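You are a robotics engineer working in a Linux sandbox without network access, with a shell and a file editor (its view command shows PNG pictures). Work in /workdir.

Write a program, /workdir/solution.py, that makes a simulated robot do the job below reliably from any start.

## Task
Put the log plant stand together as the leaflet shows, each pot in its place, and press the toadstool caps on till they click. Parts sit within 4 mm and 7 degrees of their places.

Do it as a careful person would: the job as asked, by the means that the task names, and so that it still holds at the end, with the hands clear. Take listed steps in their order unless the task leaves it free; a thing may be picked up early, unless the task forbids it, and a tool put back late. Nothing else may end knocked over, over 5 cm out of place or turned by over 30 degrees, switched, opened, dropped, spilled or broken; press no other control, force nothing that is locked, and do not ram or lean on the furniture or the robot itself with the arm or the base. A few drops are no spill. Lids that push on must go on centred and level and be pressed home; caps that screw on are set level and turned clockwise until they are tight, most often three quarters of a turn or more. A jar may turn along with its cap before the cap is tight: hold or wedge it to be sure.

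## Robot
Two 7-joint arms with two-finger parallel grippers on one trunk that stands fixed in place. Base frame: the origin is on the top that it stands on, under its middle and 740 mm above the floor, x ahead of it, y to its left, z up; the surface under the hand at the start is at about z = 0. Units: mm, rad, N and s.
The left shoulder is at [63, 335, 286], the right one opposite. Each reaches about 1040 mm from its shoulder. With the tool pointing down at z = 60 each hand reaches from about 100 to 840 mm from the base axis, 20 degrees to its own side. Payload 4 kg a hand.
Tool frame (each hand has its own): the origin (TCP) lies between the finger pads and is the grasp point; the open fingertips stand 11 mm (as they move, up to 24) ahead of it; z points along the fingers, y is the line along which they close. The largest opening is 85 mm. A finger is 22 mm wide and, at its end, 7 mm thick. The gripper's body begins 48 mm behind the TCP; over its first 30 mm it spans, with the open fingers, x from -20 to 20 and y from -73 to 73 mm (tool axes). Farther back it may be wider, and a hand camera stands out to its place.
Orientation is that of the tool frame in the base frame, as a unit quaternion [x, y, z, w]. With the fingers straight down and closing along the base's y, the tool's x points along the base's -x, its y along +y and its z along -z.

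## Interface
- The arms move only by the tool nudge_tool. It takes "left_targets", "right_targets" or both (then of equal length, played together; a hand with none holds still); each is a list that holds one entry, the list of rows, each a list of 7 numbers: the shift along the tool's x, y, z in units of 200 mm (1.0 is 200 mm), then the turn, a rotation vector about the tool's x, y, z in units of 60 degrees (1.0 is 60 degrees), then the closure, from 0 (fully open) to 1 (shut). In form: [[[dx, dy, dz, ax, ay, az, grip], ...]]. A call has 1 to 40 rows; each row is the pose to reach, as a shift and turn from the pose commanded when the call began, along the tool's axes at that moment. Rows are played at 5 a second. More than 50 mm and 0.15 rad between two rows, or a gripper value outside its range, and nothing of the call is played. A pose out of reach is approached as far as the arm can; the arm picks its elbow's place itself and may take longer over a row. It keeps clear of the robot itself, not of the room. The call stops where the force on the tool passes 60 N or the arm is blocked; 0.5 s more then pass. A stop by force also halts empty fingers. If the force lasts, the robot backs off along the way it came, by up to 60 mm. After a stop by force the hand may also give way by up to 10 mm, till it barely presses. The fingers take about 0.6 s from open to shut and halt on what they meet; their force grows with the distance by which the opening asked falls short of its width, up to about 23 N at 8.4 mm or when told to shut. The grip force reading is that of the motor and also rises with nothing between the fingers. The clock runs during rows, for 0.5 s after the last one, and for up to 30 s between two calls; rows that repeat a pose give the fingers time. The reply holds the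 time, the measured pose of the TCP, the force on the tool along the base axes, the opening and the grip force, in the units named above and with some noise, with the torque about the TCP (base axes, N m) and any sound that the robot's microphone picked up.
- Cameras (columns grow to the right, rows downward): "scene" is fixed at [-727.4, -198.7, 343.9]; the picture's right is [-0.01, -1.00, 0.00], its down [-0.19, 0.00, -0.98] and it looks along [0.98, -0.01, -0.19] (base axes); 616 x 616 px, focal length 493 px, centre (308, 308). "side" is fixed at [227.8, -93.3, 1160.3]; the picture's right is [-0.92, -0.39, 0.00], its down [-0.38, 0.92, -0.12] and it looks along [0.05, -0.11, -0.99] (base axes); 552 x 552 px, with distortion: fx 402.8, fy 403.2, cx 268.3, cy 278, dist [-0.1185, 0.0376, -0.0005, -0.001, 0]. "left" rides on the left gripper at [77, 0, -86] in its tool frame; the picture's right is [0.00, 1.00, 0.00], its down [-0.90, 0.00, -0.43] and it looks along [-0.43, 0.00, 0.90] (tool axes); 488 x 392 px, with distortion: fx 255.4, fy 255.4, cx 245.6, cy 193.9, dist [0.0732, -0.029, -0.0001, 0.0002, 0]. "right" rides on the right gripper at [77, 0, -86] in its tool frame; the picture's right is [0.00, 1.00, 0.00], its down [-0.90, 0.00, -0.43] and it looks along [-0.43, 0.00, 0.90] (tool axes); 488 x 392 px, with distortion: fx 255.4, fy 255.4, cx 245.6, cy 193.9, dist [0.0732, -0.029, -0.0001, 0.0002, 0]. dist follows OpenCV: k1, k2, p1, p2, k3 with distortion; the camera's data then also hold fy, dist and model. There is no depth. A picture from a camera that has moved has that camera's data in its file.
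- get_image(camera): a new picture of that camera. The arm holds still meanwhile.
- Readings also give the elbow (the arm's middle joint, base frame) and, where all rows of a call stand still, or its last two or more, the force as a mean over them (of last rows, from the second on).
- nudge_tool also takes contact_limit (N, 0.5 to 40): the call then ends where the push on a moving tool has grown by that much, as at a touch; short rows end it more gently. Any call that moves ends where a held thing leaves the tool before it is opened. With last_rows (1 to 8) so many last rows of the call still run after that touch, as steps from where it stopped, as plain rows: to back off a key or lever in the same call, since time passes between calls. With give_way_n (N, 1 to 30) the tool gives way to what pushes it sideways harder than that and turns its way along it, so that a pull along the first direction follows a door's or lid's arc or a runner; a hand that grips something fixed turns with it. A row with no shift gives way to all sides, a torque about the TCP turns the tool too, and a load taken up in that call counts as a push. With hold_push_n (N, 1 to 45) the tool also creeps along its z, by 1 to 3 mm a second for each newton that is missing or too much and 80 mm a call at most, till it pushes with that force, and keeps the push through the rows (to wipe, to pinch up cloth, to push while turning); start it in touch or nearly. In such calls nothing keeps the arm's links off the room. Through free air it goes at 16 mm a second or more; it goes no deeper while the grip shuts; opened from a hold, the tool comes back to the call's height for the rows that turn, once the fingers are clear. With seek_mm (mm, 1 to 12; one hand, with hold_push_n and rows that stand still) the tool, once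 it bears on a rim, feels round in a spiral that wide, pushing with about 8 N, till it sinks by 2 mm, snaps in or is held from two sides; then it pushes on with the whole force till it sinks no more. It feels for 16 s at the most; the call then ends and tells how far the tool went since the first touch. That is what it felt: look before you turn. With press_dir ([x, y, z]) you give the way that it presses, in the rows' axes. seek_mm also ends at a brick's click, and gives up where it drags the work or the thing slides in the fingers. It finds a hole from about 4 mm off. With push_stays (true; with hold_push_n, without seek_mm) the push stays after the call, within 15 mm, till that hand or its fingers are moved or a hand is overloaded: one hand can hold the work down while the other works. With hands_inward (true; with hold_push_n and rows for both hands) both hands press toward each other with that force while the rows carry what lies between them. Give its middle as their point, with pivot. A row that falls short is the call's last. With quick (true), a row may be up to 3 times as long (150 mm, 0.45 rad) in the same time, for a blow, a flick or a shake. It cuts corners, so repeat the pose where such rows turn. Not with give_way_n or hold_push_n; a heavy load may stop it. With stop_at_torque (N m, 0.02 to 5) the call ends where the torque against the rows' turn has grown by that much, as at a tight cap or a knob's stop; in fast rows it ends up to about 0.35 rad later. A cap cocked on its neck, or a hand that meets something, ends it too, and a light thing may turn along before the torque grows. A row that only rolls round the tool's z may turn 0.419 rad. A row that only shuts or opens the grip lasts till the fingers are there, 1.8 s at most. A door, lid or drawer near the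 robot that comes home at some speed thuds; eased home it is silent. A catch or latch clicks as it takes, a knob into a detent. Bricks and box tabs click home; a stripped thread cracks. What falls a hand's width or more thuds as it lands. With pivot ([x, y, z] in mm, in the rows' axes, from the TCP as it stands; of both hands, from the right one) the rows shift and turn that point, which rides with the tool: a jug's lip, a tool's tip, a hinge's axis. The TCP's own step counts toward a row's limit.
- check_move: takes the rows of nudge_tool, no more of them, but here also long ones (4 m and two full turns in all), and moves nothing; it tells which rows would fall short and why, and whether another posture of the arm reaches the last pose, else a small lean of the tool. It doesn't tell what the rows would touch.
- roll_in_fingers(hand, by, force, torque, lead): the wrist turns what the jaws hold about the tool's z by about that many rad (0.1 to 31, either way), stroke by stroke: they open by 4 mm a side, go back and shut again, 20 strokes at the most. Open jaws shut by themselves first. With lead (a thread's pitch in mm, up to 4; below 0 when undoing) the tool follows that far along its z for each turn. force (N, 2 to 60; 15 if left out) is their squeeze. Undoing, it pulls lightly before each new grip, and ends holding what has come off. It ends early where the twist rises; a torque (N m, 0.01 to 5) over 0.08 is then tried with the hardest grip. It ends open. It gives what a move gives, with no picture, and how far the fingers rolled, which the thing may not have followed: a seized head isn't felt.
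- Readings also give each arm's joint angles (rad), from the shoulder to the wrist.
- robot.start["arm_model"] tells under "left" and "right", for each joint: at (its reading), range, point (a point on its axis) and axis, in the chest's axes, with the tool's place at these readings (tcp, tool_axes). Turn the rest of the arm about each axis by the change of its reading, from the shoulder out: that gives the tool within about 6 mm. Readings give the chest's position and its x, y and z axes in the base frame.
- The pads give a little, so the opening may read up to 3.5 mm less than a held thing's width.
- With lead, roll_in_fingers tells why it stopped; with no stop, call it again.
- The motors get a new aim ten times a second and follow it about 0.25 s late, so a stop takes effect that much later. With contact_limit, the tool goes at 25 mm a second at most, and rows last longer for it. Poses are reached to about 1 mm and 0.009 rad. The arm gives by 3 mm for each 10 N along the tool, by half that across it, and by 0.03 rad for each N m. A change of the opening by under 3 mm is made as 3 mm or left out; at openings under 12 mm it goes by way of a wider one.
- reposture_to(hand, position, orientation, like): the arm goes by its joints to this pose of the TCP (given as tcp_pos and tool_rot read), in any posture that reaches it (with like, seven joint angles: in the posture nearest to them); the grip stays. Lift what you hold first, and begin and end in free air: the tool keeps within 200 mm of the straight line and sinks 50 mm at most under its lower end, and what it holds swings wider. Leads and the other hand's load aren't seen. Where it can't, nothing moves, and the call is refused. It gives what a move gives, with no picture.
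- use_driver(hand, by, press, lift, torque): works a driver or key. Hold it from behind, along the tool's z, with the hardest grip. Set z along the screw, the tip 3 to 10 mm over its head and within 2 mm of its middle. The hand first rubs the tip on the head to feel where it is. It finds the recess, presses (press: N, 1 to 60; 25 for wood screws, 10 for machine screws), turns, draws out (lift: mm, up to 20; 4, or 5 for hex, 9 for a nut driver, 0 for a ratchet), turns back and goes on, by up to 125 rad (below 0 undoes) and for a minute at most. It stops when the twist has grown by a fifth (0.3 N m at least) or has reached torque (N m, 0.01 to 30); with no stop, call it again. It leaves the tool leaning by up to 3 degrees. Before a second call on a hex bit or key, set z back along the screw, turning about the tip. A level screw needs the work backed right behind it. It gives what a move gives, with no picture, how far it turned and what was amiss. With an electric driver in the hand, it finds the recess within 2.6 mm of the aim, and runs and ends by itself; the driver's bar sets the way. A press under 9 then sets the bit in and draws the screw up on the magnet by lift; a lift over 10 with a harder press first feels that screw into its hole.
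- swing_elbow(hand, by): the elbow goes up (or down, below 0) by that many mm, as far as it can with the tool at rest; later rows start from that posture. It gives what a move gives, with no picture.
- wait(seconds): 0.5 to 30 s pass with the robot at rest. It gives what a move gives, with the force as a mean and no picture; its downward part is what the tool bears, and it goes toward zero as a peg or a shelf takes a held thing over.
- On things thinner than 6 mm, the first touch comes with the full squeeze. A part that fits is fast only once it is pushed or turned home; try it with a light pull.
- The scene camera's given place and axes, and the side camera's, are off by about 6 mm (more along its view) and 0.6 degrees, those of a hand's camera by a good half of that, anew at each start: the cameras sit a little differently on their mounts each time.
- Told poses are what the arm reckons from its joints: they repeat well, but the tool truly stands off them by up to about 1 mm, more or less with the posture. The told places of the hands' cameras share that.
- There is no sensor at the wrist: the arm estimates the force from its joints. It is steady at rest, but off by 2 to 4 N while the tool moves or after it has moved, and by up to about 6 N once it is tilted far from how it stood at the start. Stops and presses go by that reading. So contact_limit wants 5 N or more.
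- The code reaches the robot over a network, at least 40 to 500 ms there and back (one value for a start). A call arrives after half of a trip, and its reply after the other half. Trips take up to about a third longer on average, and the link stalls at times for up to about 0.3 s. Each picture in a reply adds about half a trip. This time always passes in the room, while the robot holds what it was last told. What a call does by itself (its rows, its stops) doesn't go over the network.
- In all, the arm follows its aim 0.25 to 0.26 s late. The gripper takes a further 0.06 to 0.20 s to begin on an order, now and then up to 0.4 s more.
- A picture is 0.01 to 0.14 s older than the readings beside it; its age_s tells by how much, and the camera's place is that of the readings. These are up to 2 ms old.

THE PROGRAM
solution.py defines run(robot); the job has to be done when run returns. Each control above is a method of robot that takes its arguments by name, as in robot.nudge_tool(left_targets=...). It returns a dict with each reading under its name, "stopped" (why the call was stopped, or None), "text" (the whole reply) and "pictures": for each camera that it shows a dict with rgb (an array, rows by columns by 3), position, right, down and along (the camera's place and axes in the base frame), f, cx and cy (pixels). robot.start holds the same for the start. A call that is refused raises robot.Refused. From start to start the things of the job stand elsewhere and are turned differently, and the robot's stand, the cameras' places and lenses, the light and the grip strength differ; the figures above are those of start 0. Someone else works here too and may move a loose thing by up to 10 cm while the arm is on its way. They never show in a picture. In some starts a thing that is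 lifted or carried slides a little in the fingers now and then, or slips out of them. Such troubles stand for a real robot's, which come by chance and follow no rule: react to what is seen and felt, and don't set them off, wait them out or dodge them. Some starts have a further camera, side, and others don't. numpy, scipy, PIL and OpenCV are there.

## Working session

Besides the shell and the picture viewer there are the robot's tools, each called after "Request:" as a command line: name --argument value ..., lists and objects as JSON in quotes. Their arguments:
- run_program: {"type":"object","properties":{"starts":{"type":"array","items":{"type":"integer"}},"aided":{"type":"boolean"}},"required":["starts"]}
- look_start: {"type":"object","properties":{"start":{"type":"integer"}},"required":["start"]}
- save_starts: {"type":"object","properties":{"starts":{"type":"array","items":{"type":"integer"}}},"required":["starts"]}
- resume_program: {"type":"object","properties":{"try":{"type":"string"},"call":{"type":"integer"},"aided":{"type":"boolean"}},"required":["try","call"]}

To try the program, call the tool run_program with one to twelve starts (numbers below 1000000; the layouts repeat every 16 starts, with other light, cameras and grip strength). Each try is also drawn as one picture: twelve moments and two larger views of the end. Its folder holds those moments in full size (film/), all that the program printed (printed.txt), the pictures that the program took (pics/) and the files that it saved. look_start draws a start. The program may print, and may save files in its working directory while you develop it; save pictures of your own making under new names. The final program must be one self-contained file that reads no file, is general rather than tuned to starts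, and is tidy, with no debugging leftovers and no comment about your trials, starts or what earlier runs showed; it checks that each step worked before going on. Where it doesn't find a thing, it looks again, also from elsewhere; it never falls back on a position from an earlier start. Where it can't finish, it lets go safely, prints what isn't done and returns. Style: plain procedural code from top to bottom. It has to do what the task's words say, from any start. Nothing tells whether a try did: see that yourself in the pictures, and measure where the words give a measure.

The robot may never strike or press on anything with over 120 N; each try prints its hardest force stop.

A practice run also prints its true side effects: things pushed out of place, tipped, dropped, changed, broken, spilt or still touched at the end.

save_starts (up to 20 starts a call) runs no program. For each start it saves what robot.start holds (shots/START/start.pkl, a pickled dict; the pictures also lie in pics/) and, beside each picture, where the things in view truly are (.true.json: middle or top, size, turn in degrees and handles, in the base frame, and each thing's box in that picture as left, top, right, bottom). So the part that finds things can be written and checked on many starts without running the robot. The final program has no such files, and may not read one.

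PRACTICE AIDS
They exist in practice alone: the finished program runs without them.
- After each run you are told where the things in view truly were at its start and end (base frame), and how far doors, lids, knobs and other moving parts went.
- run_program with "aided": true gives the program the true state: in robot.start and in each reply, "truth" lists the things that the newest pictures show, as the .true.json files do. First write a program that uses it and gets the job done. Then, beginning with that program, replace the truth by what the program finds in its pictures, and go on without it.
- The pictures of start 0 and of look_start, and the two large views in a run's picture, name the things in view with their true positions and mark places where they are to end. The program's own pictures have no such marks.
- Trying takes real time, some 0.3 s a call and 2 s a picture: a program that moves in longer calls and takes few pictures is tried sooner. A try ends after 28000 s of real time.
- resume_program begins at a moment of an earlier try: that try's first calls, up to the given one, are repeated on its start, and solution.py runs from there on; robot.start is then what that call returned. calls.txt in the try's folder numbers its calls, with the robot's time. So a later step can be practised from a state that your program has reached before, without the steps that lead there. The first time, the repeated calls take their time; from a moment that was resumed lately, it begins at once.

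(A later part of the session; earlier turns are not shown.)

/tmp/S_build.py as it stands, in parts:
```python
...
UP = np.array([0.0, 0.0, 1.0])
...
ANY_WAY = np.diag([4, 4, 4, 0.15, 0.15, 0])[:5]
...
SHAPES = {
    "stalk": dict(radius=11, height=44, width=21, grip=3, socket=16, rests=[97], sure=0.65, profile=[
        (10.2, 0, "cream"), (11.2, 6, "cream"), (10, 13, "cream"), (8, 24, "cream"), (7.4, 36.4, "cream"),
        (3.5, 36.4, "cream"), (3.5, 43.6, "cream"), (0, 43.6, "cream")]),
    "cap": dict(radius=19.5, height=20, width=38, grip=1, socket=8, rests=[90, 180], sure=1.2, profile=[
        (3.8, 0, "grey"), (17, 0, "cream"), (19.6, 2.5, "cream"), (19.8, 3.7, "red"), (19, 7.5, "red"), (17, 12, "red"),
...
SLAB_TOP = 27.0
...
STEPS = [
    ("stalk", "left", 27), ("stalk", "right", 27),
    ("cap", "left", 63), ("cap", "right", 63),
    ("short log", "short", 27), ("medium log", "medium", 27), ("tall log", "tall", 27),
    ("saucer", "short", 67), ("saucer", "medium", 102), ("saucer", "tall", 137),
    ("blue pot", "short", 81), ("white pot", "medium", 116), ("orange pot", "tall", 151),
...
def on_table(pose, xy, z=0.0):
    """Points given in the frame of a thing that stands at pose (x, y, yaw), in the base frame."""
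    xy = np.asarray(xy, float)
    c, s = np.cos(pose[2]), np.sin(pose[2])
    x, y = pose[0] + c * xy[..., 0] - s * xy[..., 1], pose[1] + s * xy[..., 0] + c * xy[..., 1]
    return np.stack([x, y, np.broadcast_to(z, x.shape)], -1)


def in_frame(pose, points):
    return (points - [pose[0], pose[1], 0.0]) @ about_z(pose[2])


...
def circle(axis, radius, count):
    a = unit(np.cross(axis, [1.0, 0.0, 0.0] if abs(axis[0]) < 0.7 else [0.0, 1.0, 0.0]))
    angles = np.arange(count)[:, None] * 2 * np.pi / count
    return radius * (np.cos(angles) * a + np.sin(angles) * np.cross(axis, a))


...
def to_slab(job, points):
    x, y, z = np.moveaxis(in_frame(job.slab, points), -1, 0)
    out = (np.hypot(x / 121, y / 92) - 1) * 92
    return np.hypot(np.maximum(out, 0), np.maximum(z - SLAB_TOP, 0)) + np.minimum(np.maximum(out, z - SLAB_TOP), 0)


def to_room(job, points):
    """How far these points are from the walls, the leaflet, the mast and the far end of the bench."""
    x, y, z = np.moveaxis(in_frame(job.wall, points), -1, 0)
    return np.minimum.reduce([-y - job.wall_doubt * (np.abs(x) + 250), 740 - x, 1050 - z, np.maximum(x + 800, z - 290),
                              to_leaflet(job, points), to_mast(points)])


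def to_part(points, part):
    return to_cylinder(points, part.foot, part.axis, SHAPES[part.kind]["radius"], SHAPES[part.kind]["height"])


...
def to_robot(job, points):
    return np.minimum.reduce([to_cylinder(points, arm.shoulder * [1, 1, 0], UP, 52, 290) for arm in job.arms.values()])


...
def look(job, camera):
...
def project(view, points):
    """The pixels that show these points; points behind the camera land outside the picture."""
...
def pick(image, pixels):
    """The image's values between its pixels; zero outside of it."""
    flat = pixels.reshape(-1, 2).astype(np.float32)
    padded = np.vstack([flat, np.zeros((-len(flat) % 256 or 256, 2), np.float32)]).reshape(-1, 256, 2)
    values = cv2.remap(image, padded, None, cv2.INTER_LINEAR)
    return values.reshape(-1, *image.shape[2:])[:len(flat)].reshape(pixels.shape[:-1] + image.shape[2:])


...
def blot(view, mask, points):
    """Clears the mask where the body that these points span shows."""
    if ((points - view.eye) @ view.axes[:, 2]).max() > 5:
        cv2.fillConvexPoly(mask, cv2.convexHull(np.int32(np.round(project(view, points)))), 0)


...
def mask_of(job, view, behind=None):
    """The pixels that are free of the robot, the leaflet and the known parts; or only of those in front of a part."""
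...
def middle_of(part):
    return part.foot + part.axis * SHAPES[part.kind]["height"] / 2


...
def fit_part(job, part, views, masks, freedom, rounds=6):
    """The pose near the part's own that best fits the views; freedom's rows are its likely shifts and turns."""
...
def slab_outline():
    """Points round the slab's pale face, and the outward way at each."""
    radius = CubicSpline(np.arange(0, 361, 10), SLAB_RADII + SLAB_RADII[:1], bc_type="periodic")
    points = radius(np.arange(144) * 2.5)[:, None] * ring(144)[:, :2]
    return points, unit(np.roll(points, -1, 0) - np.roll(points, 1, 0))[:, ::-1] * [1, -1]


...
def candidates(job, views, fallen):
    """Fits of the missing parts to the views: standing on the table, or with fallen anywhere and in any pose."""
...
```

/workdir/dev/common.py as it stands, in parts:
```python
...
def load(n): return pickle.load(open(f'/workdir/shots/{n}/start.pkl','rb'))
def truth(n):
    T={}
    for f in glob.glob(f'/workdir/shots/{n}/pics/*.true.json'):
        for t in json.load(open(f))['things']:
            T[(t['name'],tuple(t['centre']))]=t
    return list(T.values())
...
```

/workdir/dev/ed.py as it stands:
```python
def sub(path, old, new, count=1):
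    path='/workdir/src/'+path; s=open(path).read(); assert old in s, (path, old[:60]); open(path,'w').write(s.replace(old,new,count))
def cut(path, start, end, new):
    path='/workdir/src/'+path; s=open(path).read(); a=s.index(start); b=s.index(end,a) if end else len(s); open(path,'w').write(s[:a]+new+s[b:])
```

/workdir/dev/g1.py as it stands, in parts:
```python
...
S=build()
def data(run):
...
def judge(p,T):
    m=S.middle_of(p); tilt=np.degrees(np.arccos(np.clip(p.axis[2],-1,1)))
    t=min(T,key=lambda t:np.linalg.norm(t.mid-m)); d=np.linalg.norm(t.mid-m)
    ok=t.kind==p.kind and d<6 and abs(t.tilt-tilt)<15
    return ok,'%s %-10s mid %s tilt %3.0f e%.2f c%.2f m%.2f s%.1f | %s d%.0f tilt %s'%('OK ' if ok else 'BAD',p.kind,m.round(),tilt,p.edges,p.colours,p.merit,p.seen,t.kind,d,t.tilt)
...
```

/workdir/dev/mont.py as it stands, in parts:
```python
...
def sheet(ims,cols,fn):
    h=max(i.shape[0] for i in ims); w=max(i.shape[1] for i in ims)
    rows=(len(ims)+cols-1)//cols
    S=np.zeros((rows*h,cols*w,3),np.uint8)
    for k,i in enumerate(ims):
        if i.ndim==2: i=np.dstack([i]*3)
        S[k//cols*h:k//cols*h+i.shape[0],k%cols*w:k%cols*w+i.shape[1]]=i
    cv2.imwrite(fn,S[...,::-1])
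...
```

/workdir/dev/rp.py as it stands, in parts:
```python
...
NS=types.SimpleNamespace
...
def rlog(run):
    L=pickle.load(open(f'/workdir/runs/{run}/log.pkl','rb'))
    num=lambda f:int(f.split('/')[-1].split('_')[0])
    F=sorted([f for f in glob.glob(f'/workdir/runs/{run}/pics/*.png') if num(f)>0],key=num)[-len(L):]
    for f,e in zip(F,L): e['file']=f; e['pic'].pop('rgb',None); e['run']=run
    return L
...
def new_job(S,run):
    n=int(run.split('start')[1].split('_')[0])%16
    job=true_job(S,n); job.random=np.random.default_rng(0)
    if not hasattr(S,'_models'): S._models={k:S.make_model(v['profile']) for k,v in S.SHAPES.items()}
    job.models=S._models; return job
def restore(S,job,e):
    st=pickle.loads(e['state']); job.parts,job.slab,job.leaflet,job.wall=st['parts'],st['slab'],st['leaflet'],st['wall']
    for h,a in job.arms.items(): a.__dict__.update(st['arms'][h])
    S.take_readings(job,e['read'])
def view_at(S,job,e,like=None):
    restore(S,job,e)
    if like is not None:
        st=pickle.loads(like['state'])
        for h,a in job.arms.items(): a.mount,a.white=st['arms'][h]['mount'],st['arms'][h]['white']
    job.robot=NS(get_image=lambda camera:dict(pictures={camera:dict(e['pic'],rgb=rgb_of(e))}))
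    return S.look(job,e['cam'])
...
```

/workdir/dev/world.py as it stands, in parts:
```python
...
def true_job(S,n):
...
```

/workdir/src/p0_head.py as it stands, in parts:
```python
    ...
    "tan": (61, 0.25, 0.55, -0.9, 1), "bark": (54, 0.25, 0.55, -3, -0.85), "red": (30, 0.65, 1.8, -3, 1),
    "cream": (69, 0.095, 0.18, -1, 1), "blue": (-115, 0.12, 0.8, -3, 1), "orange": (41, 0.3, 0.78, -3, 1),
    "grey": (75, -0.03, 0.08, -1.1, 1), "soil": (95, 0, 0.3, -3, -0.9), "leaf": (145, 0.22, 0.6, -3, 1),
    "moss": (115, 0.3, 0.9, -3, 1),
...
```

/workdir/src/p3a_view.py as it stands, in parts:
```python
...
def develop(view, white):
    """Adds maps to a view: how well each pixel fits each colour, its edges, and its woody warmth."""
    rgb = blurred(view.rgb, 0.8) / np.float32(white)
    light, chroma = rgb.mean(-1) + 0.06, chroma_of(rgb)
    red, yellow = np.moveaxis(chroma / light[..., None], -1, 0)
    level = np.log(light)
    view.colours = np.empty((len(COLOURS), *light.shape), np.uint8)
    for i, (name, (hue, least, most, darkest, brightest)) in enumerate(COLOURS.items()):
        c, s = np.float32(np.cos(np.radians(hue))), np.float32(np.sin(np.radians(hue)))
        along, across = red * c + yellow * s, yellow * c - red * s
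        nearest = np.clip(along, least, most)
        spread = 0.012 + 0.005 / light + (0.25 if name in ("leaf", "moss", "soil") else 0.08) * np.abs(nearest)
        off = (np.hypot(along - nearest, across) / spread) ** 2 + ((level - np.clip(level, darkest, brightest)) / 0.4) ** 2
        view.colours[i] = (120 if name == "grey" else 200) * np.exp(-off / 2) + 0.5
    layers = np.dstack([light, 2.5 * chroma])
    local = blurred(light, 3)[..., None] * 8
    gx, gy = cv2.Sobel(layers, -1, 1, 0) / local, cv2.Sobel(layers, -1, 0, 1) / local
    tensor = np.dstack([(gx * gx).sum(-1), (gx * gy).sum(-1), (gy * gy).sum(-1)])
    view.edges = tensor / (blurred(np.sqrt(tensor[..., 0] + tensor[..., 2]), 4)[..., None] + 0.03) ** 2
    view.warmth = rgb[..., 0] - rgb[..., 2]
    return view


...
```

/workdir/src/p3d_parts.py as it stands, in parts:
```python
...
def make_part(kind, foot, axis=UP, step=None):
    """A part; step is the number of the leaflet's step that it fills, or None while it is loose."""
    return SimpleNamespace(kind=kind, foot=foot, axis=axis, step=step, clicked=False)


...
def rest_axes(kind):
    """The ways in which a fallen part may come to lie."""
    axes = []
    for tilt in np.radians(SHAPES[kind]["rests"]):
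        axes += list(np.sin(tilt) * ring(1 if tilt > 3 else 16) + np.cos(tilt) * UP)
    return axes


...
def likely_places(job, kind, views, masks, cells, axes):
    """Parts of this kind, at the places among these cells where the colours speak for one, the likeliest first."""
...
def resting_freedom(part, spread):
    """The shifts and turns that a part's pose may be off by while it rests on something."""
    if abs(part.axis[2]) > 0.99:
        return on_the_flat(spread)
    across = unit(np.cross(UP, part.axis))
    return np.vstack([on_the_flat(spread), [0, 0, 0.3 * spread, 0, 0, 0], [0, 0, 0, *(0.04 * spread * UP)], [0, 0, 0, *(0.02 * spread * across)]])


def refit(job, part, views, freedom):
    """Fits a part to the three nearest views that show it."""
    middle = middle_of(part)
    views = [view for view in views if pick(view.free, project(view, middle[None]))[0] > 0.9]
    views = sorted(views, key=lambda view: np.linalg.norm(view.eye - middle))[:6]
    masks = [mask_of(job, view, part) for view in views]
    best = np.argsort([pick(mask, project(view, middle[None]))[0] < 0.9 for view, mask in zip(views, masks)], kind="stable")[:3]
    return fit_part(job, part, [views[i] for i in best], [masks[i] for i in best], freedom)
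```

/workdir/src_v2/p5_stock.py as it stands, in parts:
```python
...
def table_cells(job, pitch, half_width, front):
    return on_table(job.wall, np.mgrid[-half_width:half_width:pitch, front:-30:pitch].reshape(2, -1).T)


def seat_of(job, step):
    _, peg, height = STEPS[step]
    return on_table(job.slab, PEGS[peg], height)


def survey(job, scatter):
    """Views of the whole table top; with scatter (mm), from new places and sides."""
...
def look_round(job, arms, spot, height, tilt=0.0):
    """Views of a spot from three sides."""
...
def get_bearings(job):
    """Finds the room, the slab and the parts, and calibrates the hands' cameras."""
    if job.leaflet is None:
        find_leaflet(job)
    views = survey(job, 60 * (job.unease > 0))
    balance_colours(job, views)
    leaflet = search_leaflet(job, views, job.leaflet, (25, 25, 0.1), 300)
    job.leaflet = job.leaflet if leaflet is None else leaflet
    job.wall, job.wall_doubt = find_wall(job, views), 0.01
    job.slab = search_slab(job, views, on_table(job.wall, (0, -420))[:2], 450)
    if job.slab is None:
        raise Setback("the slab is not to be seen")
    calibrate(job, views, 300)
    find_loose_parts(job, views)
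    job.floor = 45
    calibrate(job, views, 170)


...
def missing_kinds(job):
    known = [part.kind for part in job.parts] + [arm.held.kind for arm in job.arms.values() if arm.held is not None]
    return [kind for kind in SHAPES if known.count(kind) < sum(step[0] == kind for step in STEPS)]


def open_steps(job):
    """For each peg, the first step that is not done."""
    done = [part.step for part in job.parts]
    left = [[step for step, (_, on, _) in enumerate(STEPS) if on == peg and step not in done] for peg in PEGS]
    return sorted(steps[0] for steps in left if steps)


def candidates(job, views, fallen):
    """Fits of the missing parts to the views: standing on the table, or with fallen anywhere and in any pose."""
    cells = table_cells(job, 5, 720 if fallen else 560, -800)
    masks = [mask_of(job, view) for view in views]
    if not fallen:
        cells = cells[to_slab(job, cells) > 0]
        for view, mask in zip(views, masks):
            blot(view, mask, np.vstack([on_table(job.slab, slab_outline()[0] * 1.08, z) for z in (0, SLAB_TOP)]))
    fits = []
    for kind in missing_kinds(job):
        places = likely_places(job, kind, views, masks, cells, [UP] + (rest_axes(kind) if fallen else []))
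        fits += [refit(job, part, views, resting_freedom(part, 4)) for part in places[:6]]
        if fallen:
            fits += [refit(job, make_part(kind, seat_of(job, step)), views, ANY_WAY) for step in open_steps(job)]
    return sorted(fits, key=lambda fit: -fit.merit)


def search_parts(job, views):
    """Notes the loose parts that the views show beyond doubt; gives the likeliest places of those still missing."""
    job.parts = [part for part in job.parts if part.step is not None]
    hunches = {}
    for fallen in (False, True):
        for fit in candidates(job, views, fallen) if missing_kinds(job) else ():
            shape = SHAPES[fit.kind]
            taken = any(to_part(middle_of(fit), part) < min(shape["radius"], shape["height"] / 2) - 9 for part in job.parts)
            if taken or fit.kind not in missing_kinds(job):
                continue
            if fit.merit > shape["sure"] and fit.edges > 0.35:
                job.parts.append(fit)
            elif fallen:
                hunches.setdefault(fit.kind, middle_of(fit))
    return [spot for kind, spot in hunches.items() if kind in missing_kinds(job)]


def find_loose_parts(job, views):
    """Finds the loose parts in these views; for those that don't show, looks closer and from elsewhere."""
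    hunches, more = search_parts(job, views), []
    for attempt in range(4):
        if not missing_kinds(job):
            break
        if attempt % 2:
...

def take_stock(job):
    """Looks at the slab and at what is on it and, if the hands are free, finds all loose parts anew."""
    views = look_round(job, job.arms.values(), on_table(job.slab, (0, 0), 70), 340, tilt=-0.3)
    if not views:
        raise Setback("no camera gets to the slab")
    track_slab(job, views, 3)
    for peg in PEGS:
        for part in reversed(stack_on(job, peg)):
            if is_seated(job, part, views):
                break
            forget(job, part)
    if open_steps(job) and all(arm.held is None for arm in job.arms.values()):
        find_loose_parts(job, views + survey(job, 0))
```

View /workdir/view/v.png

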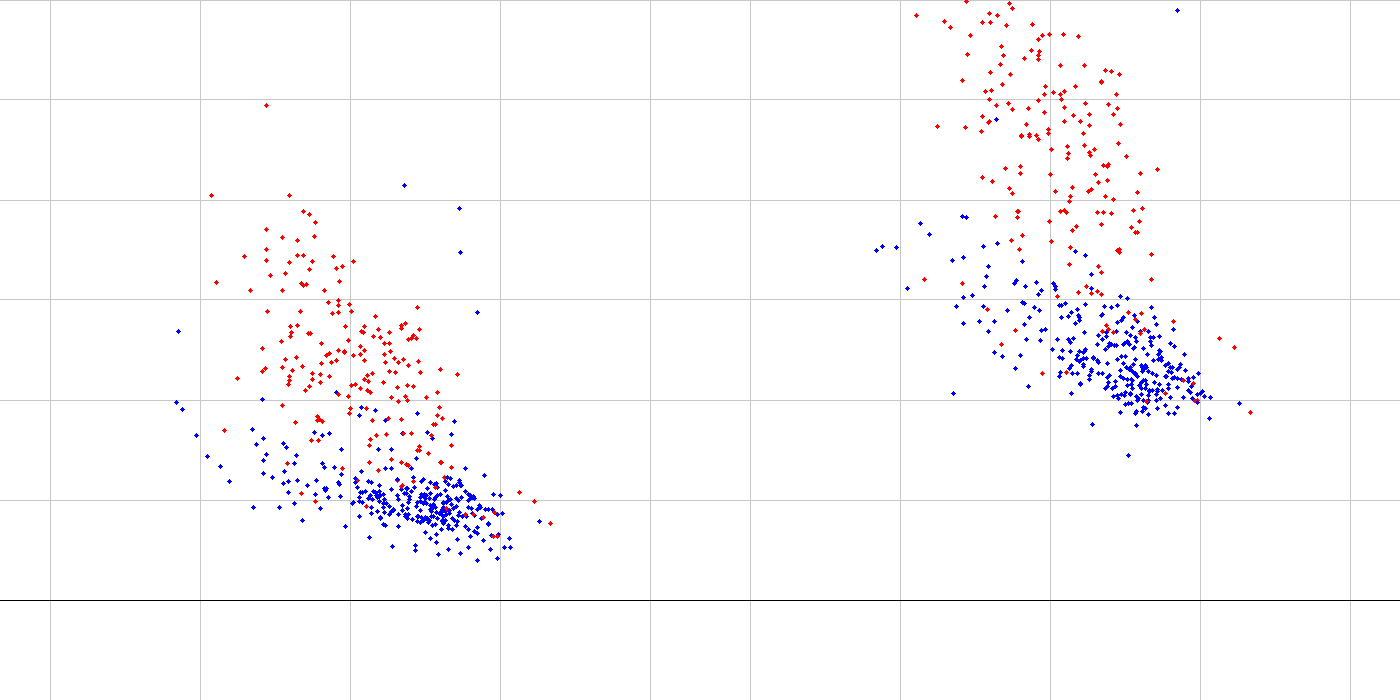

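```bash
cd /workdir/dev; cat > g6.py <<'EOF'
"""initial search: least true merit and greatest false merit per kind"""
from g1 import *
import collections
runs=['011_start%d'%n for n in range(2,12)]+['012_start%d'%n for n in range(12,21)]+['010_start0','010_start1']
tr=collections.defaultdict(list); fa=collections.defaultdict(list)
for run in runs[int(sys.argv[1])::2]:
    L=rlog(run); job=new_job(S,run)
    lr=[i for i,e in enumerate(L) if e['tag']=='look_round']; sv=[i for i,e in enumerate(L) if e['tag']=='survey' and i<lr[0]]
    k=[i for i in lr if pickle.loads(L[i]['state'])['parts']][0]
    idx=[i for i in range(k) if L[i]['tag'] in('survey','look_round')][-14:]
    V=[view_at(S,job,L[i],like=L[k]) for i in idx]; restore(S,job,L[k]); job.parts=[]
    T=[]
    for i in idx[::-1]:
        for x in L[i]['truth'] or []:
            kd=KIND.get(x['name'],x['name'])
            if kd in S.SHAPES and not any(t.kind==kd and np.linalg.norm(t.mid-x['centre'])<8 for t in T): T.append(NS(kind=kd,mid=np.array(x['centre']),tilt=x['tilt']))
    C=S.candidates(job,V,False); n=0
    for p in C:
        ok,s=judge(p,T); t=min(T,key=lambda t:np.linalg.norm((t.mid-S.middle_of(p))[:2]))
        if ok: tr[p.kind].append((round(p.merit,2),round(p.edges,2),round(p.seen,1))); n+=1
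        elif np.linalg.norm((t.mid-S.middle_of(p))[:2])>25: fa[p.kind].append((round(p.merit,2),round(p.edges,2),round(p.seen,1)))
    if n!=13: print(run,'true found',n,len(T))
for k in S.SHAPES: print('%-11s'%k,'true',[tuple(map(float,x)) for x in sorted(tr[k])[:4]],'false',[tuple(map(float,x)) for x in sorted(fa[k])[::-1][:4]])
EOF
(python g6.py 0 > /tmp/a.txt &  python g6.py 1 > /tmp/b.txt; wait); cat /tmp/a.txt /tmp/b.txt
python - <<'EOF'
from ed import *
sub('p3a_view.py','''        along, across = red * c + yellow * s, yellow * c - red * s
''','''        along, across = red * c + yellow * s + (most < 0.2) * bleaching, yellow * c - red * s
''')
sub('p3a_view.py','''    level = np.log(light)
''','''    level = np.log(light)
    bleaching = 0.085 * np.clip(level, -0.7, 0.5)
''')
sub('p0_head.py','"cream": (69, 0.095, 0.18, -1, 1)','"cream": (70, 0.08, 0.15, -1, 1)')
sub('p0_head.py','"grey": (75, -0.03, 0.08, -1.1, 1)','"grey": (75, -0.06, 0.05, -1.1, 1)')
EOF
(python g6.py 0 > /tmp/a.txt &  python g6.py 1 > /tmp/b.txt; wait); echo NEW; cat /tmp/a.txt /tmp/b.txt
```

```text
011_start2 true found 16 13
011_start4 true found 15 13
011_start6 true found 19 13
011_start8 true found 15 13
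011_start10 true found 16 13
012_start12 true found 17 13
012_start14 true found 15 13
012_start16 true found 16 13
012_start18 true found 17 13
012_start20 true found 16 13
010_start1 true found 16 13
stalk       true [(0.7, 0.49, 3.0), (0.8, 0.51, 2.7), (0.89, 0.44, 2.0), (1.12, 0.69, 3.0)] false [(-0.57, -0.07, 2.6)]
cap         true [(1.74, 1.29, 1.0), (1.76, 1.25, 3.0), (1.8, 1.23, 2.9), (1.82, 1.27, 3.0)] false []
short log   true [(1.83, 1.09, 2.7), (1.93, 1.23, 2.8), (1.94, 1.23, 2.8), (1.98, 1.22, 2.6)] false []
medium log  true [(1.83, 1.17, 2.7), (1.94, 1.22, 3.0), (2.0, 1.28, 2.0), (2.04, 1.3, 2.6)] false [(0.94, 0.17, 0.7), (0.88, 0.33, 3.0), (0.88, 0.33, 2.5), (0.84, 0.66, 1.9)]
tall log    true [(0.75, 0.23, 2.5), (1.8, 1.12, 3.0), (2.01, 1.37, 2.7), (2.08, 1.33, 2.7)] false [(1.0, 0.88, 1.9), (0.89, 0.12, 0.6), (0.89, 0.1, 0.6), (0.77, 0.12, 0.8)]
saucer      true [(1.69, 0.97, 3.0), (1.73, 0.95, 2.7), (1.76, 1.02, 2.6), (1.78, 1.0, 3.0)] false [(1.04, 0.66, 2.3), (0.67, 0.58, 1.0), (0.62, 0.62, 1.8), (0.62, 0.6, 1.9)]
blue pot    true [(1.04, 0.71, 2.6), (1.06, 0.79, 3.0), (1.21, 0.92, 2.8), (1.22, 0.88, 2.5)] false []
white pot   true [(0.8, 0.58, 2.4), (0.82, 0.53, 2.6), (0.83, 0.61, 3.0), (0.83, 0.62, 2.0)] false [(0.26, 0.18, 0.7), (0.22, 0.22, 1.2), (0.21, 0.28, 1.2), (0.17, 0.2, 1.0)]
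orange pot  true [(1.32, 0.9, 2.6), (1.33, 0.89, 3.0), (1.33, 0.96, 3.0), (1.34, 0.96, 3.0)] false []
011_start3 true found 16 13
011_start5 true found 16 13
011_start7 true found 15 13
011_start9 true found 16 13
011_start11 true found 17 13
012_start13 true found 16 13
012_start15 true found 15 13
012_start17 true found 16 13
012_start19 true found 18 13
010_start0 true found 17 13
stalk       true [(0.8, 0.35, 3.0), (0.84, 0.36, 3.0), (0.86, 0.52, 3.0), (0.87, 0.52, 3.0)] false []
cap         true [(1.46, 0.94, 1.9), (1.61, 1.03, 1.8), (1.63, 1.08, 2.7), (1.77, 1.25, 3.0)] false []
short log   true [(1.55, 1.0, 2.7), (1.57, 0.91, 3.0), (1.58, 0.94, 3.0), (1.83, 1.11, 1.0)] false [(1.09, 0.28, 1.8), (1.08, 0.39, 1.5), (1.01, 0.4, 3.0)]
medium log  true [(1.91, 1.21, 2.8), (1.91, 1.29, 0.8), (1.95, 1.28, 2.6), (1.96, 1.23, 3.0)] false [(1.1, 0.41, 2.6), (1.08, 0.41, 1.3), (1.03, 0.37, 1.2), (0.95, 0.31, 2.9)]
tall log    true [(1.75, 1.16, 2.7), (1.88, 1.21, 2.7), (1.91, 1.23, 2.6), (1.98, 1.22, 1.0)] false [(1.27, 0.81, 0.6), (1.19, 0.5, 1.2), (1.05, 0.89, 1.0), (0.81, -0.02, 0.7)]
saucer      true [(1.73, 0.97, 2.8), (1.78, 0.98, 3.0), (1.79, 1.0, 2.5), (1.82, 1.04, 2.8)] false [(0.89, 0.16, 1.1), (0.59, 0.6, 1.9), (0.47, 0.47, 2.5), (0.35, 0.43, 2.6)]
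blue pot    true [(1.05, 0.79, 2.7), (1.05, 0.81, 2.8), (1.06, 0.82, 3.0), (1.08, 0.77, 3.0)] false []
white pot   true [(0.72, 0.58, 3.0), (0.72, 0.59, 2.5), (0.85, 0.69, 3.0), (0.87, 0.7, 2.8)] false [(0.3, 0.27, 0.5), (0.26, 0.23, 1.3), (0.17, 0.19, 0.8), (0.17, 0.15, 1.3)]
orange pot  true [(1.34, 0.92, 3.0), (1.35, 0.98, 2.4), (1.37, 0.9, 2.8), (1.38, 0.99, 2.7)] false []
NEW
011_start2 true found 17 13
011_start4 true found 15 13
011_start6 true found 19 13
011_start8 true found 16 13
011_start10 true found 18 13
012_start12 true found 18 13
012_start14 true found 16 13
012_start16 true found 17 13
012_start18 true found 17 13
012_start20 true found 16 13
010_start1 true found 16 13
stalk       true [(0.87, 0.49, 3.0), (0.94, 0.51, 2.7), (1.07, 0.56, 3.0), (1.2, 0.44, 2.0)] false []
cap         true [(1.74, 1.29, 1.0), (1.76, 1.25, 3.0), (1.8, 1.23, 2.9), (1.81, 1.27, 3.0)] false []
short log   true [(1.83, 1.09, 2.7), (1.93, 1.23, 2.8), (1.94, 1.23, 2.8), (1.98, 1.22, 2.6)] false []
medium log  true [(1.83, 1.17, 2.7), (1.94, 1.22, 3.0), (2.0, 1.28, 2.0), (2.04, 1.3, 2.6)] false [(0.94, 0.17, 0.7), (0.88, 0.33, 3.0), (0.88, 0.33, 2.5), (0.84, 0.66, 1.9)]
tall log    true [(1.62, 0.91, 2.5), (1.8, 1.12, 3.0), (2.01, 1.37, 2.7), (2.08, 1.34, 2.7)] false [(1.0, 0.88, 1.9), (0.89, 0.12, 0.6), (0.89, 0.1, 0.6), (0.77, 0.12, 0.8)]
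saucer      true [(1.69, 0.97, 3.0), (1.73, 0.95, 2.7), (1.76, 1.02, 2.6), (1.78, 1.0, 3.0)] false [(1.04, 0.66, 2.3), (0.67, 0.58, 1.0), (0.62, 0.62, 1.8), (0.62, 0.6, 1.9)]
blue pot    true [(1.04, 0.71, 2.6), (1.06, 0.79, 3.0), (1.21, 0.92, 2.8), (1.22, 0.88, 2.5)] false []
white pot   true [(0.8, 0.58, 2.4), (0.82, 0.53, 2.6), (0.82, 0.61, 3.0), (0.83, 0.62, 2.0)] false [(0.24, 0.17, 0.7), (0.22, 0.21, 1.2), (0.21, 0.17, 0.5), (0.14, 0.2, 1.1)]
orange pot  true [(1.32, 0.9, 2.6), (1.33, 0.89, 3.0), (1.33, 0.96, 3.0), (1.34, 0.96, 3.0)] false []
011_start3 true found 17 13
011_start5 true found 18 13
011_start7 true found 17 13
011_start9 true found 17 13
011_start11 true found 17 13
012_start13 true found 16 13
012_start15 true found 17 13
012_start17 true found 17 13
012_start19 true found 18 13
010_start0 true found 18 13
stalk       true [(0.91, 0.35, 3.0), (0.91, 0.36, 3.0), (1.04, 0.46, 2.5), (1.06, 0.53, 3.0)] false []
cap         true [(1.55, 1.0, 1.8), (1.6, 1.03, 1.8), (1.63, 1.08, 2.7), (1.77, 1.25, 3.0)] false []
short log   true [(1.55, 1.01, 2.7), (1.57, 0.91, 3.0), (1.58, 0.94, 3.0), (1.83, 1.11, 1.0)] false [(1.09, 0.29, 1.8), (1.08, 0.4, 1.5), (1.01, 0.4, 3.0)]
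medium log  true [(1.91, 1.21, 2.8), (1.91, 1.29, 0.8), (1.95, 1.28, 2.6), (1.96, 1.23, 3.0)] false [(1.1, 0.41, 2.6), (1.08, 0.41, 1.3), (1.03, 0.37, 1.2), (0.95, 0.31, 2.9)]
tall log    true [(1.47, 0.93, 2.8), (1.67, 0.93, 2.7), (1.88, 1.21, 2.7), (1.91, 1.23, 2.6)] false [(1.27, 0.81, 0.6), (1.19, 0.5, 1.2), (1.05, 0.89, 1.0), (0.81, -0.02, 0.7)]
saucer      true [(1.73, 0.97, 2.8), (1.78, 0.98, 3.0), (1.79, 1.0, 2.5), (1.82, 1.04, 2.8)] false [(0.89, 0.16, 1.1), (0.59, 0.6, 1.9), (0.47, 0.47, 2.5), (0.35, 0.43, 2.6)]
blue pot    true [(1.05, 0.81, 2.8), (1.06, 0.79, 2.7), (1.06, 0.82, 3.0), (1.08, 0.77, 3.0)] false []
white pot   true [(0.72, 0.58, 3.0), (0.72, 0.59, 2.5), (0.84, 0.69, 3.0), (0.87, 0.7, 2.8)] false [(0.25, 0.24, 1.3), (0.17, 0.15, 1.3), (0.14, 0.31, 1.8), (0.09, 0.19, 1.7)]
orange pot  true [(1.34, 0.92, 3.0), (1.35, 0.98, 2.4), (1.37, 0.9, 2.8), (1.38, 0.99, 2.7)] false []
```

```bash
cd /workdir/dev; python - <<'EOF'
from ed import *
cut('p3d_parts.py','def refit(',None,'''def refit(job, part, views, freedom):
    """Fits a part to the three nearest views that show it."""
    middle = middle_of(part)
    views = [view for view in views if pick(view.free, project(view, middle[None]))[0] > 0.9] or views[:1]
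    views = sorted(views, key=lambda view: np.linalg.norm(view.eye - middle))[:6]
    masks = [mask_of(job, view, part) for view in views]
    best = np.argsort([pick(mask, project(view, middle[None]))[0] < 0.9 for view, mask in zip(views, masks)], kind="stable")[:3]
    return fit_part(job, part, [views[i] for i in best], [masks[i] for i in best], freedom)


def best_pose(job, part, views):
    """Fits a loose part as it is; and end for end, or leaning on something, where that is clearly better."""
    shape = SHAPES[part.kind]
    best = refit(job, part, views, resting_freedom(part, 4))
    if part.axis[2] < 0.7 or 180 in shape["rests"]:
        axis = best.axis * [-1, -1, -1 if abs(best.axis[2]) > 0.7 else 1]
        other = make_part(part.kind, middle_of(best) - axis * shape["height"] / 2, axis)
        other = refit(job, other, views, resting_freedom(other, 4))
        best = other if other.merit > best.merit + 0.15 / max(best.seen, 1) ** 2 else best
    if best.seen > 1.5:
        leaning = refit(job, best, views, ANY_WAY * [1, 1, 1, 1.7, 1.7, 0])
        best = leaning if leaning.merit > best.merit + 0.25 and leaning.axis @ best.axis < 0.985 else best
    return best
''')
cut('p5_stock.py','def candidates(','def take_stock(','''def candidates(job, views, fallen):
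    """Fits of the missing parts to the views: standing on the table, or with fallen anywhere and in any pose."""
    cells = table_cells(job, 5, 720 if fallen else 560, -800)
    masks = [mask_of(job, view) for view in views]
    if not fallen:
        cells = cells[to_slab(job, cells) > 0]
        for view, mask in zip(views, masks):
            blot(view, mask, np.vstack([on_table(job.slab, slab_outline()[0] * 1.08, z) for z in (0, SLAB_TOP)]))
    fits = []
    for kind in missing_kinds(job):
        places = likely_places(job, kind, views, masks, cells, [UP] + (rest_axes(kind) if fallen else []))
        fits += [refit(job, part, views, resting_freedom(part, 4)) for part in places[:24 if fallen else 6]]
        if fallen:
            fits += [refit(job, make_part(kind, seat_of(job, step)), views, ANY_WAY) for step in open_steps(job)]
    return sorted((fit for fit in fits if fit.merit > 0.4 * SHAPES[fit.kind]["sure"] and fit.edges > 0.25), key=lambda fit: -fit.merit)


def is_near(point, spots):
    return any(np.linalg.norm((point - spot)[:2]) < 50 for spot in spots)


def search_parts(job, views, visited):
    """Notes the missing parts that the views show beyond doubt, and gives the likeliest places of the others.

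    A part that doesn't stand on the table counts only near a spot that was visited for a close look."""
    hunches = []
    for fallen in (False, True):
        for fit in candidates(job, views, fallen) if missing_kinds(job) else ():
            shape = SHAPES[fit.kind]
            taken = any(to_part(middle_of(fit), part) < min(shape["radius"], shape["height"] / 2) - 9 for part in job.parts)
            if taken or fit.kind not in missing_kinds(job):
                continue
            if fallen and not is_near(middle_of(fit), visited):
                hunches.append(fit)
                continue
            fit = best_pose(job, fit, views)
            if fit.edges > 0.3 and fit.merit > shape["sure"] * (0.85 if fallen else 1) and fit.seen > 1.5 * fallen:
                job.parts.append(fit)
    hunches.sort(key=lambda fit: np.linalg.norm(fit.foot[:2] - job.slab[:2]) / 2000 - fit.edges * min(fit.seen, 2) ** 0.5)
    return [middle_of(fit) for fit in hunches if fit.kind in missing_kinds(job)]


def least_seen(job, views, visited):
    """The middle of the patch of table that these views show worst; patches near the slab count for more."""
    cells = table_cells(job, 40, 720, -780) + 15 * UP
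    cells = cells[(to_room(job, cells) > 0) & (to_robot(job, cells) > 0) & [not is_near(cell, visited) for cell in cells]]
    seen = sum(pick(mask_of(job, view), project(view, cells)) * (330 / np.linalg.norm(cells - view.eye, axis=1)) ** 2 for view in views)
    need = np.exp(-seen - np.linalg.norm(cells[:, :2] - job.slab[:2], axis=1) / 200)
    return cells[np.argmax(np.exp(-np.linalg.norm(cells[:, None] - cells, axis=-1) / 60) @ need)]


def find_loose_parts(job, views):
    """Finds the loose parts in these views; for those that don't show, looks closer and from elsewhere."""
    job.parts, visited = [part for part in job.parts if part.step is not None], []
    hunches = search_parts(job, views, visited)
    while missing_kinds(job) and len(visited) < 9:
        job.floor = max(45, *(SHAPES[kind]["height"] + 11 for kind in missing_kinds(job)))
        visited.append(hunches[0] if hunches and len(visited) % 3 < 2 else least_seen(job, views, visited))
        views = views + look_round(job, job.arms.values(), visited[-1], 225 + visited[-1][2], tilt=-0.3)
        hunches = search_parts(job, views, visited)
    job.floor = 45
    for part in job.parts:
        for step in open_steps(job) if part.step is None else ():
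            seated = make_part(STEPS[step][0], seat_of(job, step), UP, step)
            if seated.kind == part.kind and np.linalg.norm(seated.foot - part.foot) < 3 and part.axis[2] > 0.995:
                part.foot, part.axis, part.step = seated.foot, UP, step


''')
sub('p5_stock.py','''    find_loose_parts(job, views)
    job.floor = 45
''','''    find_loose_parts(job, views)
''')
sub('p5_stock.py','views + survey(job, 0))','views + survey(job, 60 * (job.unease > 1)))')
EOF
cat > g7.py <<'EOF'
"""emulates the search: one fallen part missing at a time"""
from g1 import *
F=pickle.load(open('/tmp/fallen_a.pkl','rb'))+pickle.load(open('/tmp/fallen_b.pkl','rb'))
for n in eval(sys.argv[1]):
    job,sv,lr,T=data('012_start%d'%n); print('=====',n)
    P=[p for m,p in F if m==n]; stand=[S.make_part(t.kind,t.mid*[1,1,0]) for t in T if t.tilt<10 and t.mid[2]>0]
    pad=[S.make_part(t.kind,t.mid) for t in T if t.mid[2]<0]
    for p in P:
        job.parts=stand+pad+[q for q in P if q is not p]; n0=len(job.parts); t=time.time()
        h=S.search_parts(job,sv[:8],[]); s='%-10s %s cpu %.0f'%(p.kind,S.middle_of(p).round(),time.time()-t)
        if len(job.parts)>n0: print(s,'AT ONCE',judge(job.parts[-1],T)[1]); continue
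        d=[np.linalg.norm((x-S.middle_of(p))[:2]) for x in h]; r=[i for i,x in enumerate(d) if x<40]
        s+=' rank %s of %d'%(r[:1],len(h))
        S.search_parts(job,sv[:8]+lr,[S.middle_of(p)]+[S.middle_of(q) for q in P])
        print(s,'axis %.2f '%(job.parts[-1].axis@p.axis)+judge(job.parts[-1],T)[1] if len(job.parts)>n0 else 'NOT FOUND')
EOF
(python g7.py "range(12,17)" > /tmp/a.txt &  python g7.py "range(17,22)" > /tmp/b.txt; wait); cat /tmp/a.txt /tmp/b.txt
```

```text
===== 12
tall log   [  50. -122.   16.] cpu 5 rank [0] of 7 axis -1.00 BAD tall log   mid [  52. -131.   17.] tilt  85 e1.09 c0.46 m1.55 s3.0 | tall log d9 tilt 90
saucer     [ 723. -405.   11.] cpu 1 AT ONCE OK  saucer     mid [ 723. -405.   11.] tilt 180 e1.48 c0.86 m2.35 s1.8 | saucer d1 tilt 180
short log  [190.  47.  17.] cpu 5 rank [0] of 2 axis 1.00 OK  short log  mid [190.  47.  17.] tilt  90 e0.87 c0.44 m1.32 s3.0 | short log d1 tilt 92
stalk      [ 487. -251.   10.] cpu 2 rank [0] of 3 axis 1.00 OK  stalk      mid [ 487. -251.    9.] tilt  99 e0.83 c0.79 m1.62 s3.0 | stalk d1 tilt 96
cap        [ 51. -35.  12.] cpu 1 rank [0] of 1 axis 0.85 BAD cap        mid [ 53. -37.  10.] tilt 180 e0.71 c0.64 m1.35 s2.6 | cap d4 tilt 148
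===== 13
tall log   [ 63. 127.  17.] cpu 3 rank [0] of 8 axis 1.00 OK  tall log   mid [ 63. 127.  16.] tilt  90 e1.28 c0.47 m1.75 s3.0 | tall log d2 tilt 91
saucer     [ 218. -404.   28.] cpu 4 rank [0] of 1 axis 1.00 OK  saucer     mid [ 218. -404.   29.] tilt  89 e1.18 c0.46 m1.63 s3.0 | saucer d1 tilt 90
saucer     [ 782. -245.   11.] cpu 0 AT ONCE OK  saucer     mid [ 782. -244.   11.] tilt 180 e1.51 c0.83 m2.34 s1.0 | saucer d1 tilt 180
stalk      [ 125. -285.   10.] cpu 2 rank [0] of 3 axis 1.00 OK  stalk      mid [ 124. -285.   10.] tilt  96 e0.53 c0.63 m1.16 s3.0 | stalk d1 tilt 96
cap        [ 95. 183.  10.] cpu 1 rank [0] of 1 axis 1.00 OK  cap        mid [ 95. 183.  10.] tilt 180 e0.75 c0.52 m1.28 s2.8 | cap d1 tilt 180
===== 14
stalk      [397. -71.  10.] cpu 2 rank [0] of 7 axis -0.11 BAD stalk      mid [406. -64.  22.] tilt   0 e0.30 c0.80 m1.10 s3.0 | stalk d17 tilt 96
cap        [329.   9.  10.] cpu 1 rank [0] of 1 axis 1.00 OK  cap        mid [329.   9.  10.] tilt 180 e1.05 c0.73 m1.78 s3.0 | cap d1 tilt 180
cap        [  71. -214.   10.] cpu 1 rank [0] of 1 axis 1.00 OK  cap        mid [  71. -214.   10.] tilt 180 e0.96 c0.68 m1.64 s3.0 | cap d1 tilt 180
===== 15
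tall log   [256. -32.  17.] cpu 4 rank [0] of 5 axis 1.00 OK  tall log   mid [256. -32.  18.] tilt  90 e1.66 c0.41 m2.07 s3.0 | tall log d1 tilt 91
white pot  [ 161. -446.   21.] cpu 5 rank [] of 0 axis 1.00 OK  white pot  mid [ 161. -446.   22.] tilt  78 e0.64 c0.25 m0.89 s3.0 | white pot d1 tilt 78
stalk      [  -9. -138.   10.] cpu 2 rank [0] of 2 axis 1.00 OK  stalk      mid [  -9. -138.    9.] tilt  97 e0.63 c0.74 m1.37 s3.0 | stalk d1 tilt 96
stalk      [83. 68. 10.] cpu 2 rank [0] of 4 axis 1.00 OK  stalk      mid [83. 68.  9.] tilt  95 e0.59 c0.80 m1.39 s3.0 | stalk d2 tilt 96
cap        [ 249. -108.   10.] cpu 1 rank [0] of 1 axis 1.00 OK  cap        mid [ 249. -108.   10.] tilt 180 e0.98 c0.69 m1.67 s3.0 | cap d1 tilt 180
===== 16
tall log   [435. -56.  17.] cpu 4 rank [0] of 2 axis 1.00 OK  tall log   mid [435. -56.  19.] tilt  88 e1.42 c0.58 m2.01 s3.0 | tall log d3 tilt 90
saucer     [ 306. -481.   24.] cpu 0 AT ONCE BAD saucer     mid [ 307. -481.   11.] tilt 180 e0.93 c0.62 m1.55 s0.8 | saucer d12 tilt 152
short log  [ 61. 194.  18.] cpu 4 rank [0] of 1 axis 1.00 OK  short log  mid [ 61. 194.  19.] tilt  91 e1.14 c0.61 m1.74 s2.8 | short log d3 tilt 92
stalk      [507. -67.  10.] cpu 1 rank [0] of 3 axis 1.00 OK  stalk      mid [507. -67.  10.] tilt  97 e0.73 c0.83 m1.56 s2.9 | stalk d2 tilt 96
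cap        [179. 168.  10.] cpu 1 rank [0] of 1 axis 1.00 OK  cap        mid [179. 168.  10.] tilt 180 e1.00 c0.70 m1.70 s3.0 | cap d2 tilt 180
===== 17
tall log   [115. -71.  17.] cpu 5 rank [0] of 7 axis -1.00 BAD tall log   mid [124. -73.  18.] tilt  86 e1.30 c0.50 m1.80 s3.0 | tall log d9 tilt 90
white pot  [ 143. -408.   21.] cpu 6 rank [0] of 1 axis 1.00 OK  white pot  mid [ 143. -408.   22.] tilt  77 e0.59 c0.17 m0.75 s3.0 | white pot d1 tilt 78
stalk      [243. -96.  10.] cpu 2 rank [0] of 2 axis 1.00 OK  stalk      mid [243. -95.   9.] tilt  96 e0.64 c0.76 m1.40 s3.0 | stalk d2 tilt 96
cap        [132.  64.  10.] cpu 1 rank [0] of 1 axis 1.00 OK  cap        mid [132.  64.  10.] tilt 180 e0.87 c0.56 m1.43 s3.0 | cap d2 tilt 180
===== 18
tall log   [219. 215.  17.] cpu 3 rank [0] of 6 axis 1.00 OK  tall log   mid [219. 215.  19.] tilt  90 e1.49 c0.66 m2.16 s3.0 | tall log d2 tilt 90
saucer     [ 367. -401.   29.] cpu 1 AT ONCE BAD saucer     mid [-179.  285.   11.] tilt 180 e1.11 c0.39 m1.50 s2.6 | medium log d272 tilt 0
stalk      [174. -87.  10.] cpu 0 AT ONCE BAD stalk      mid [173. -97.  22.] tilt   0 e0.32 c0.84 m1.15 s2.0 | stalk d15 tilt 96
cap        [  80. -260.   10.] cpu 1 rank [0] of 1 axis 1.00 OK  cap        mid [  80. -260.   10.] tilt 180 e0.85 c0.36 m1.21 s2.9 | cap d1 tilt 180
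===== 19
medium log [-118.  114.   18.] cpu 3 rank [0] of 6 axis 1.00 OK  medium log mid [-118.  114.   18.] tilt  90 e1.42 c0.58 m2.00 s3.0 | medium log d1 tilt 91
stalk      [ 513. -267.   10.] cpu 1 rank [0] of 3 axis -0.11 BAD stalk      mid [ 520. -257.   22.] tilt   0 e0.36 c0.44 m0.80 s3.0 | stalk d17 tilt 96
cap        [ 39. -54.  10.] cpu 1 rank [0] of 1 axis 1.00 OK  cap        mid [ 39. -54.  10.] tilt 180 e0.94 c0.30 m1.24 s2.7 | cap d1 tilt 180
===== 20
tall log   [ 131. -119.   17.] cpu 3 rank [0] of 10 axis 1.00 OK  tall log   mid [ 131. -119.   18.] tilt  92 e1.53 c0.45 m1.97 s3.0 | tall log d1 tilt 90
saucer     [ 577. -267.   28.] cpu 4 rank [0] of 1 axis 1.00 OK  saucer     mid [ 577. -267.   28.] tilt  86 e1.11 c0.49 m1.60 s3.0 | saucer d1 tilt 85
saucer     [ 560. -153.   28.] cpu 4 rank [0] of 1 axis 1.00 OK  saucer     mid [ 560. -153.   30.] tilt  90 e1.06 c0.53 m1.59 s3.0 | saucer d2 tilt 90
stalk      [295.  33.   9.] cpu 1 rank [0] of 3 axis 1.00 OK  stalk      mid [295.  33.   8.] tilt  98 e0.67 c0.68 m1.36 s3.0 | stalk d2 tilt 96
cap        [47. 89. 20.] cpu 1 rank [0] of 1 axis 1.00 OK  cap        mid [47. 89. 19.] tilt  86 e1.20 c0.48 m1.69 s3.0 | cap d1 tilt 84
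===== 21
tall log   [114.  27.  17.] cpu 5 rank [0] of 5 axis 1.00 OK  tall log   mid [114.  27.  17.] tilt  89 e1.45 c0.56 m2.01 s3.0 | tall log d1 tilt 90
saucer     [ 189. -329.   11.] cpu 1 AT ONCE OK  saucer     mid [ 189. -329.   11.] tilt 180 e1.36 c0.70 m2.07 s3.0 | saucer d1 tilt 180
saucer     [ 296. -480.   28.] cpu 4 rank [0] of 4 axis 1.00 OK  saucer     mid [ 296. -481.   28.] tilt  94 e1.11 c0.40 m1.51 s3.0 | saucer d1 tilt 85
stalk      [ 131. -326.    9.] cpu 2 rank [0] of 4 axis 1.00 OK  stalk      mid [ 131. -326.    8.] tilt  95 e0.53 c0.28 m0.81 s3.0 | stalk d1 tilt 97
```

```bash
cd /workdir/dev; cat > g8.py <<'EOF'
from g1 import *
ims=[]
for n,pt in ((18,(-179,285,11)),(19,(-473,94,17)),(20,(-450,72,18))):
    job,sv,lr,T=data('012_start%d'%n); pt=np.array(pt,float); print(S.in_frame(job.wall,pt))
    V=[v for v in lr+sv if S.pick(v.free,S.project(v,pt[None]))[0]>0.9]
    for v in sorted(V,key=lambda v:np.linalg.norm(v.eye-pt))[:2]:
        im=v.rgb.copy(); cv2.circle(im,tuple(np.int32(S.project(v,pt[None])[0])),30,(255,0,0)); ims.append(im)
sheet(ims,3,'/workdir/view/v.png')
for n in range(16):
    job=true_job(S,n); x=[S.in_frame(job.wall,p.foot)[0] for p in job.parts]
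    o=[(t['name'],int(S.in_frame(job.wall,np.array(t['centre'],float))[0])) for t in truth(n) if KIND.get(t['name'],t['name']) not in S.SHAPES]
    print(n,round(min(x)),round(max(x)),o)
EOF
python g8.py
```

```text
[-571.27 -464.67   11.  ]
[-714.71 -798.22   17.  ]
[-659.72 -807.8    18.  ]
0 -491 334 [('trunk slab', -45), ('plant stand leaflet', 0)]
1 -441 294 [('trunk slab', -43), ('plant stand leaflet', 0)]
2 -335 444 [('trunk slab', 71), ('plant stand leaflet', 0)]
3 -489 389 [('trunk slab', -51), ('plant stand leaflet', 0)]
4 -260 389 [('trunk slab', -10), ('plant stand leaflet', 0)]
5 -327 433 [('trunk slab', 16), ('plant stand leaflet', 0)]
6 -426 440 [('trunk slab', 9), ('plant stand leaflet', 0)]
7 -368 465 [('trunk slab', -8), ('plant stand leaflet', 0)]
8 -446 428 [('trunk slab', 11), ('plant stand leaflet', 0)]
9 -371 462 [('trunk slab', -5), ('plant stand leaflet', 0)]
10 -287 461 [('trunk slab', 1), ('plant stand leaflet', 0)]
11 -321 456 [('trunk slab', -2), ('plant stand leaflet', 0)]
12 -363 457 [('trunk slab', 19), ('plant stand leaflet', 0)]
13 -448 337 [('trunk slab', 0), ('plant stand leaflet', 0)]
14 -451 376 [('trunk slab', -1), ('plant stand leaflet', 0)]
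15 -371 404 [('trunk slab', 0), ('plant stand leaflet', 0)]
```

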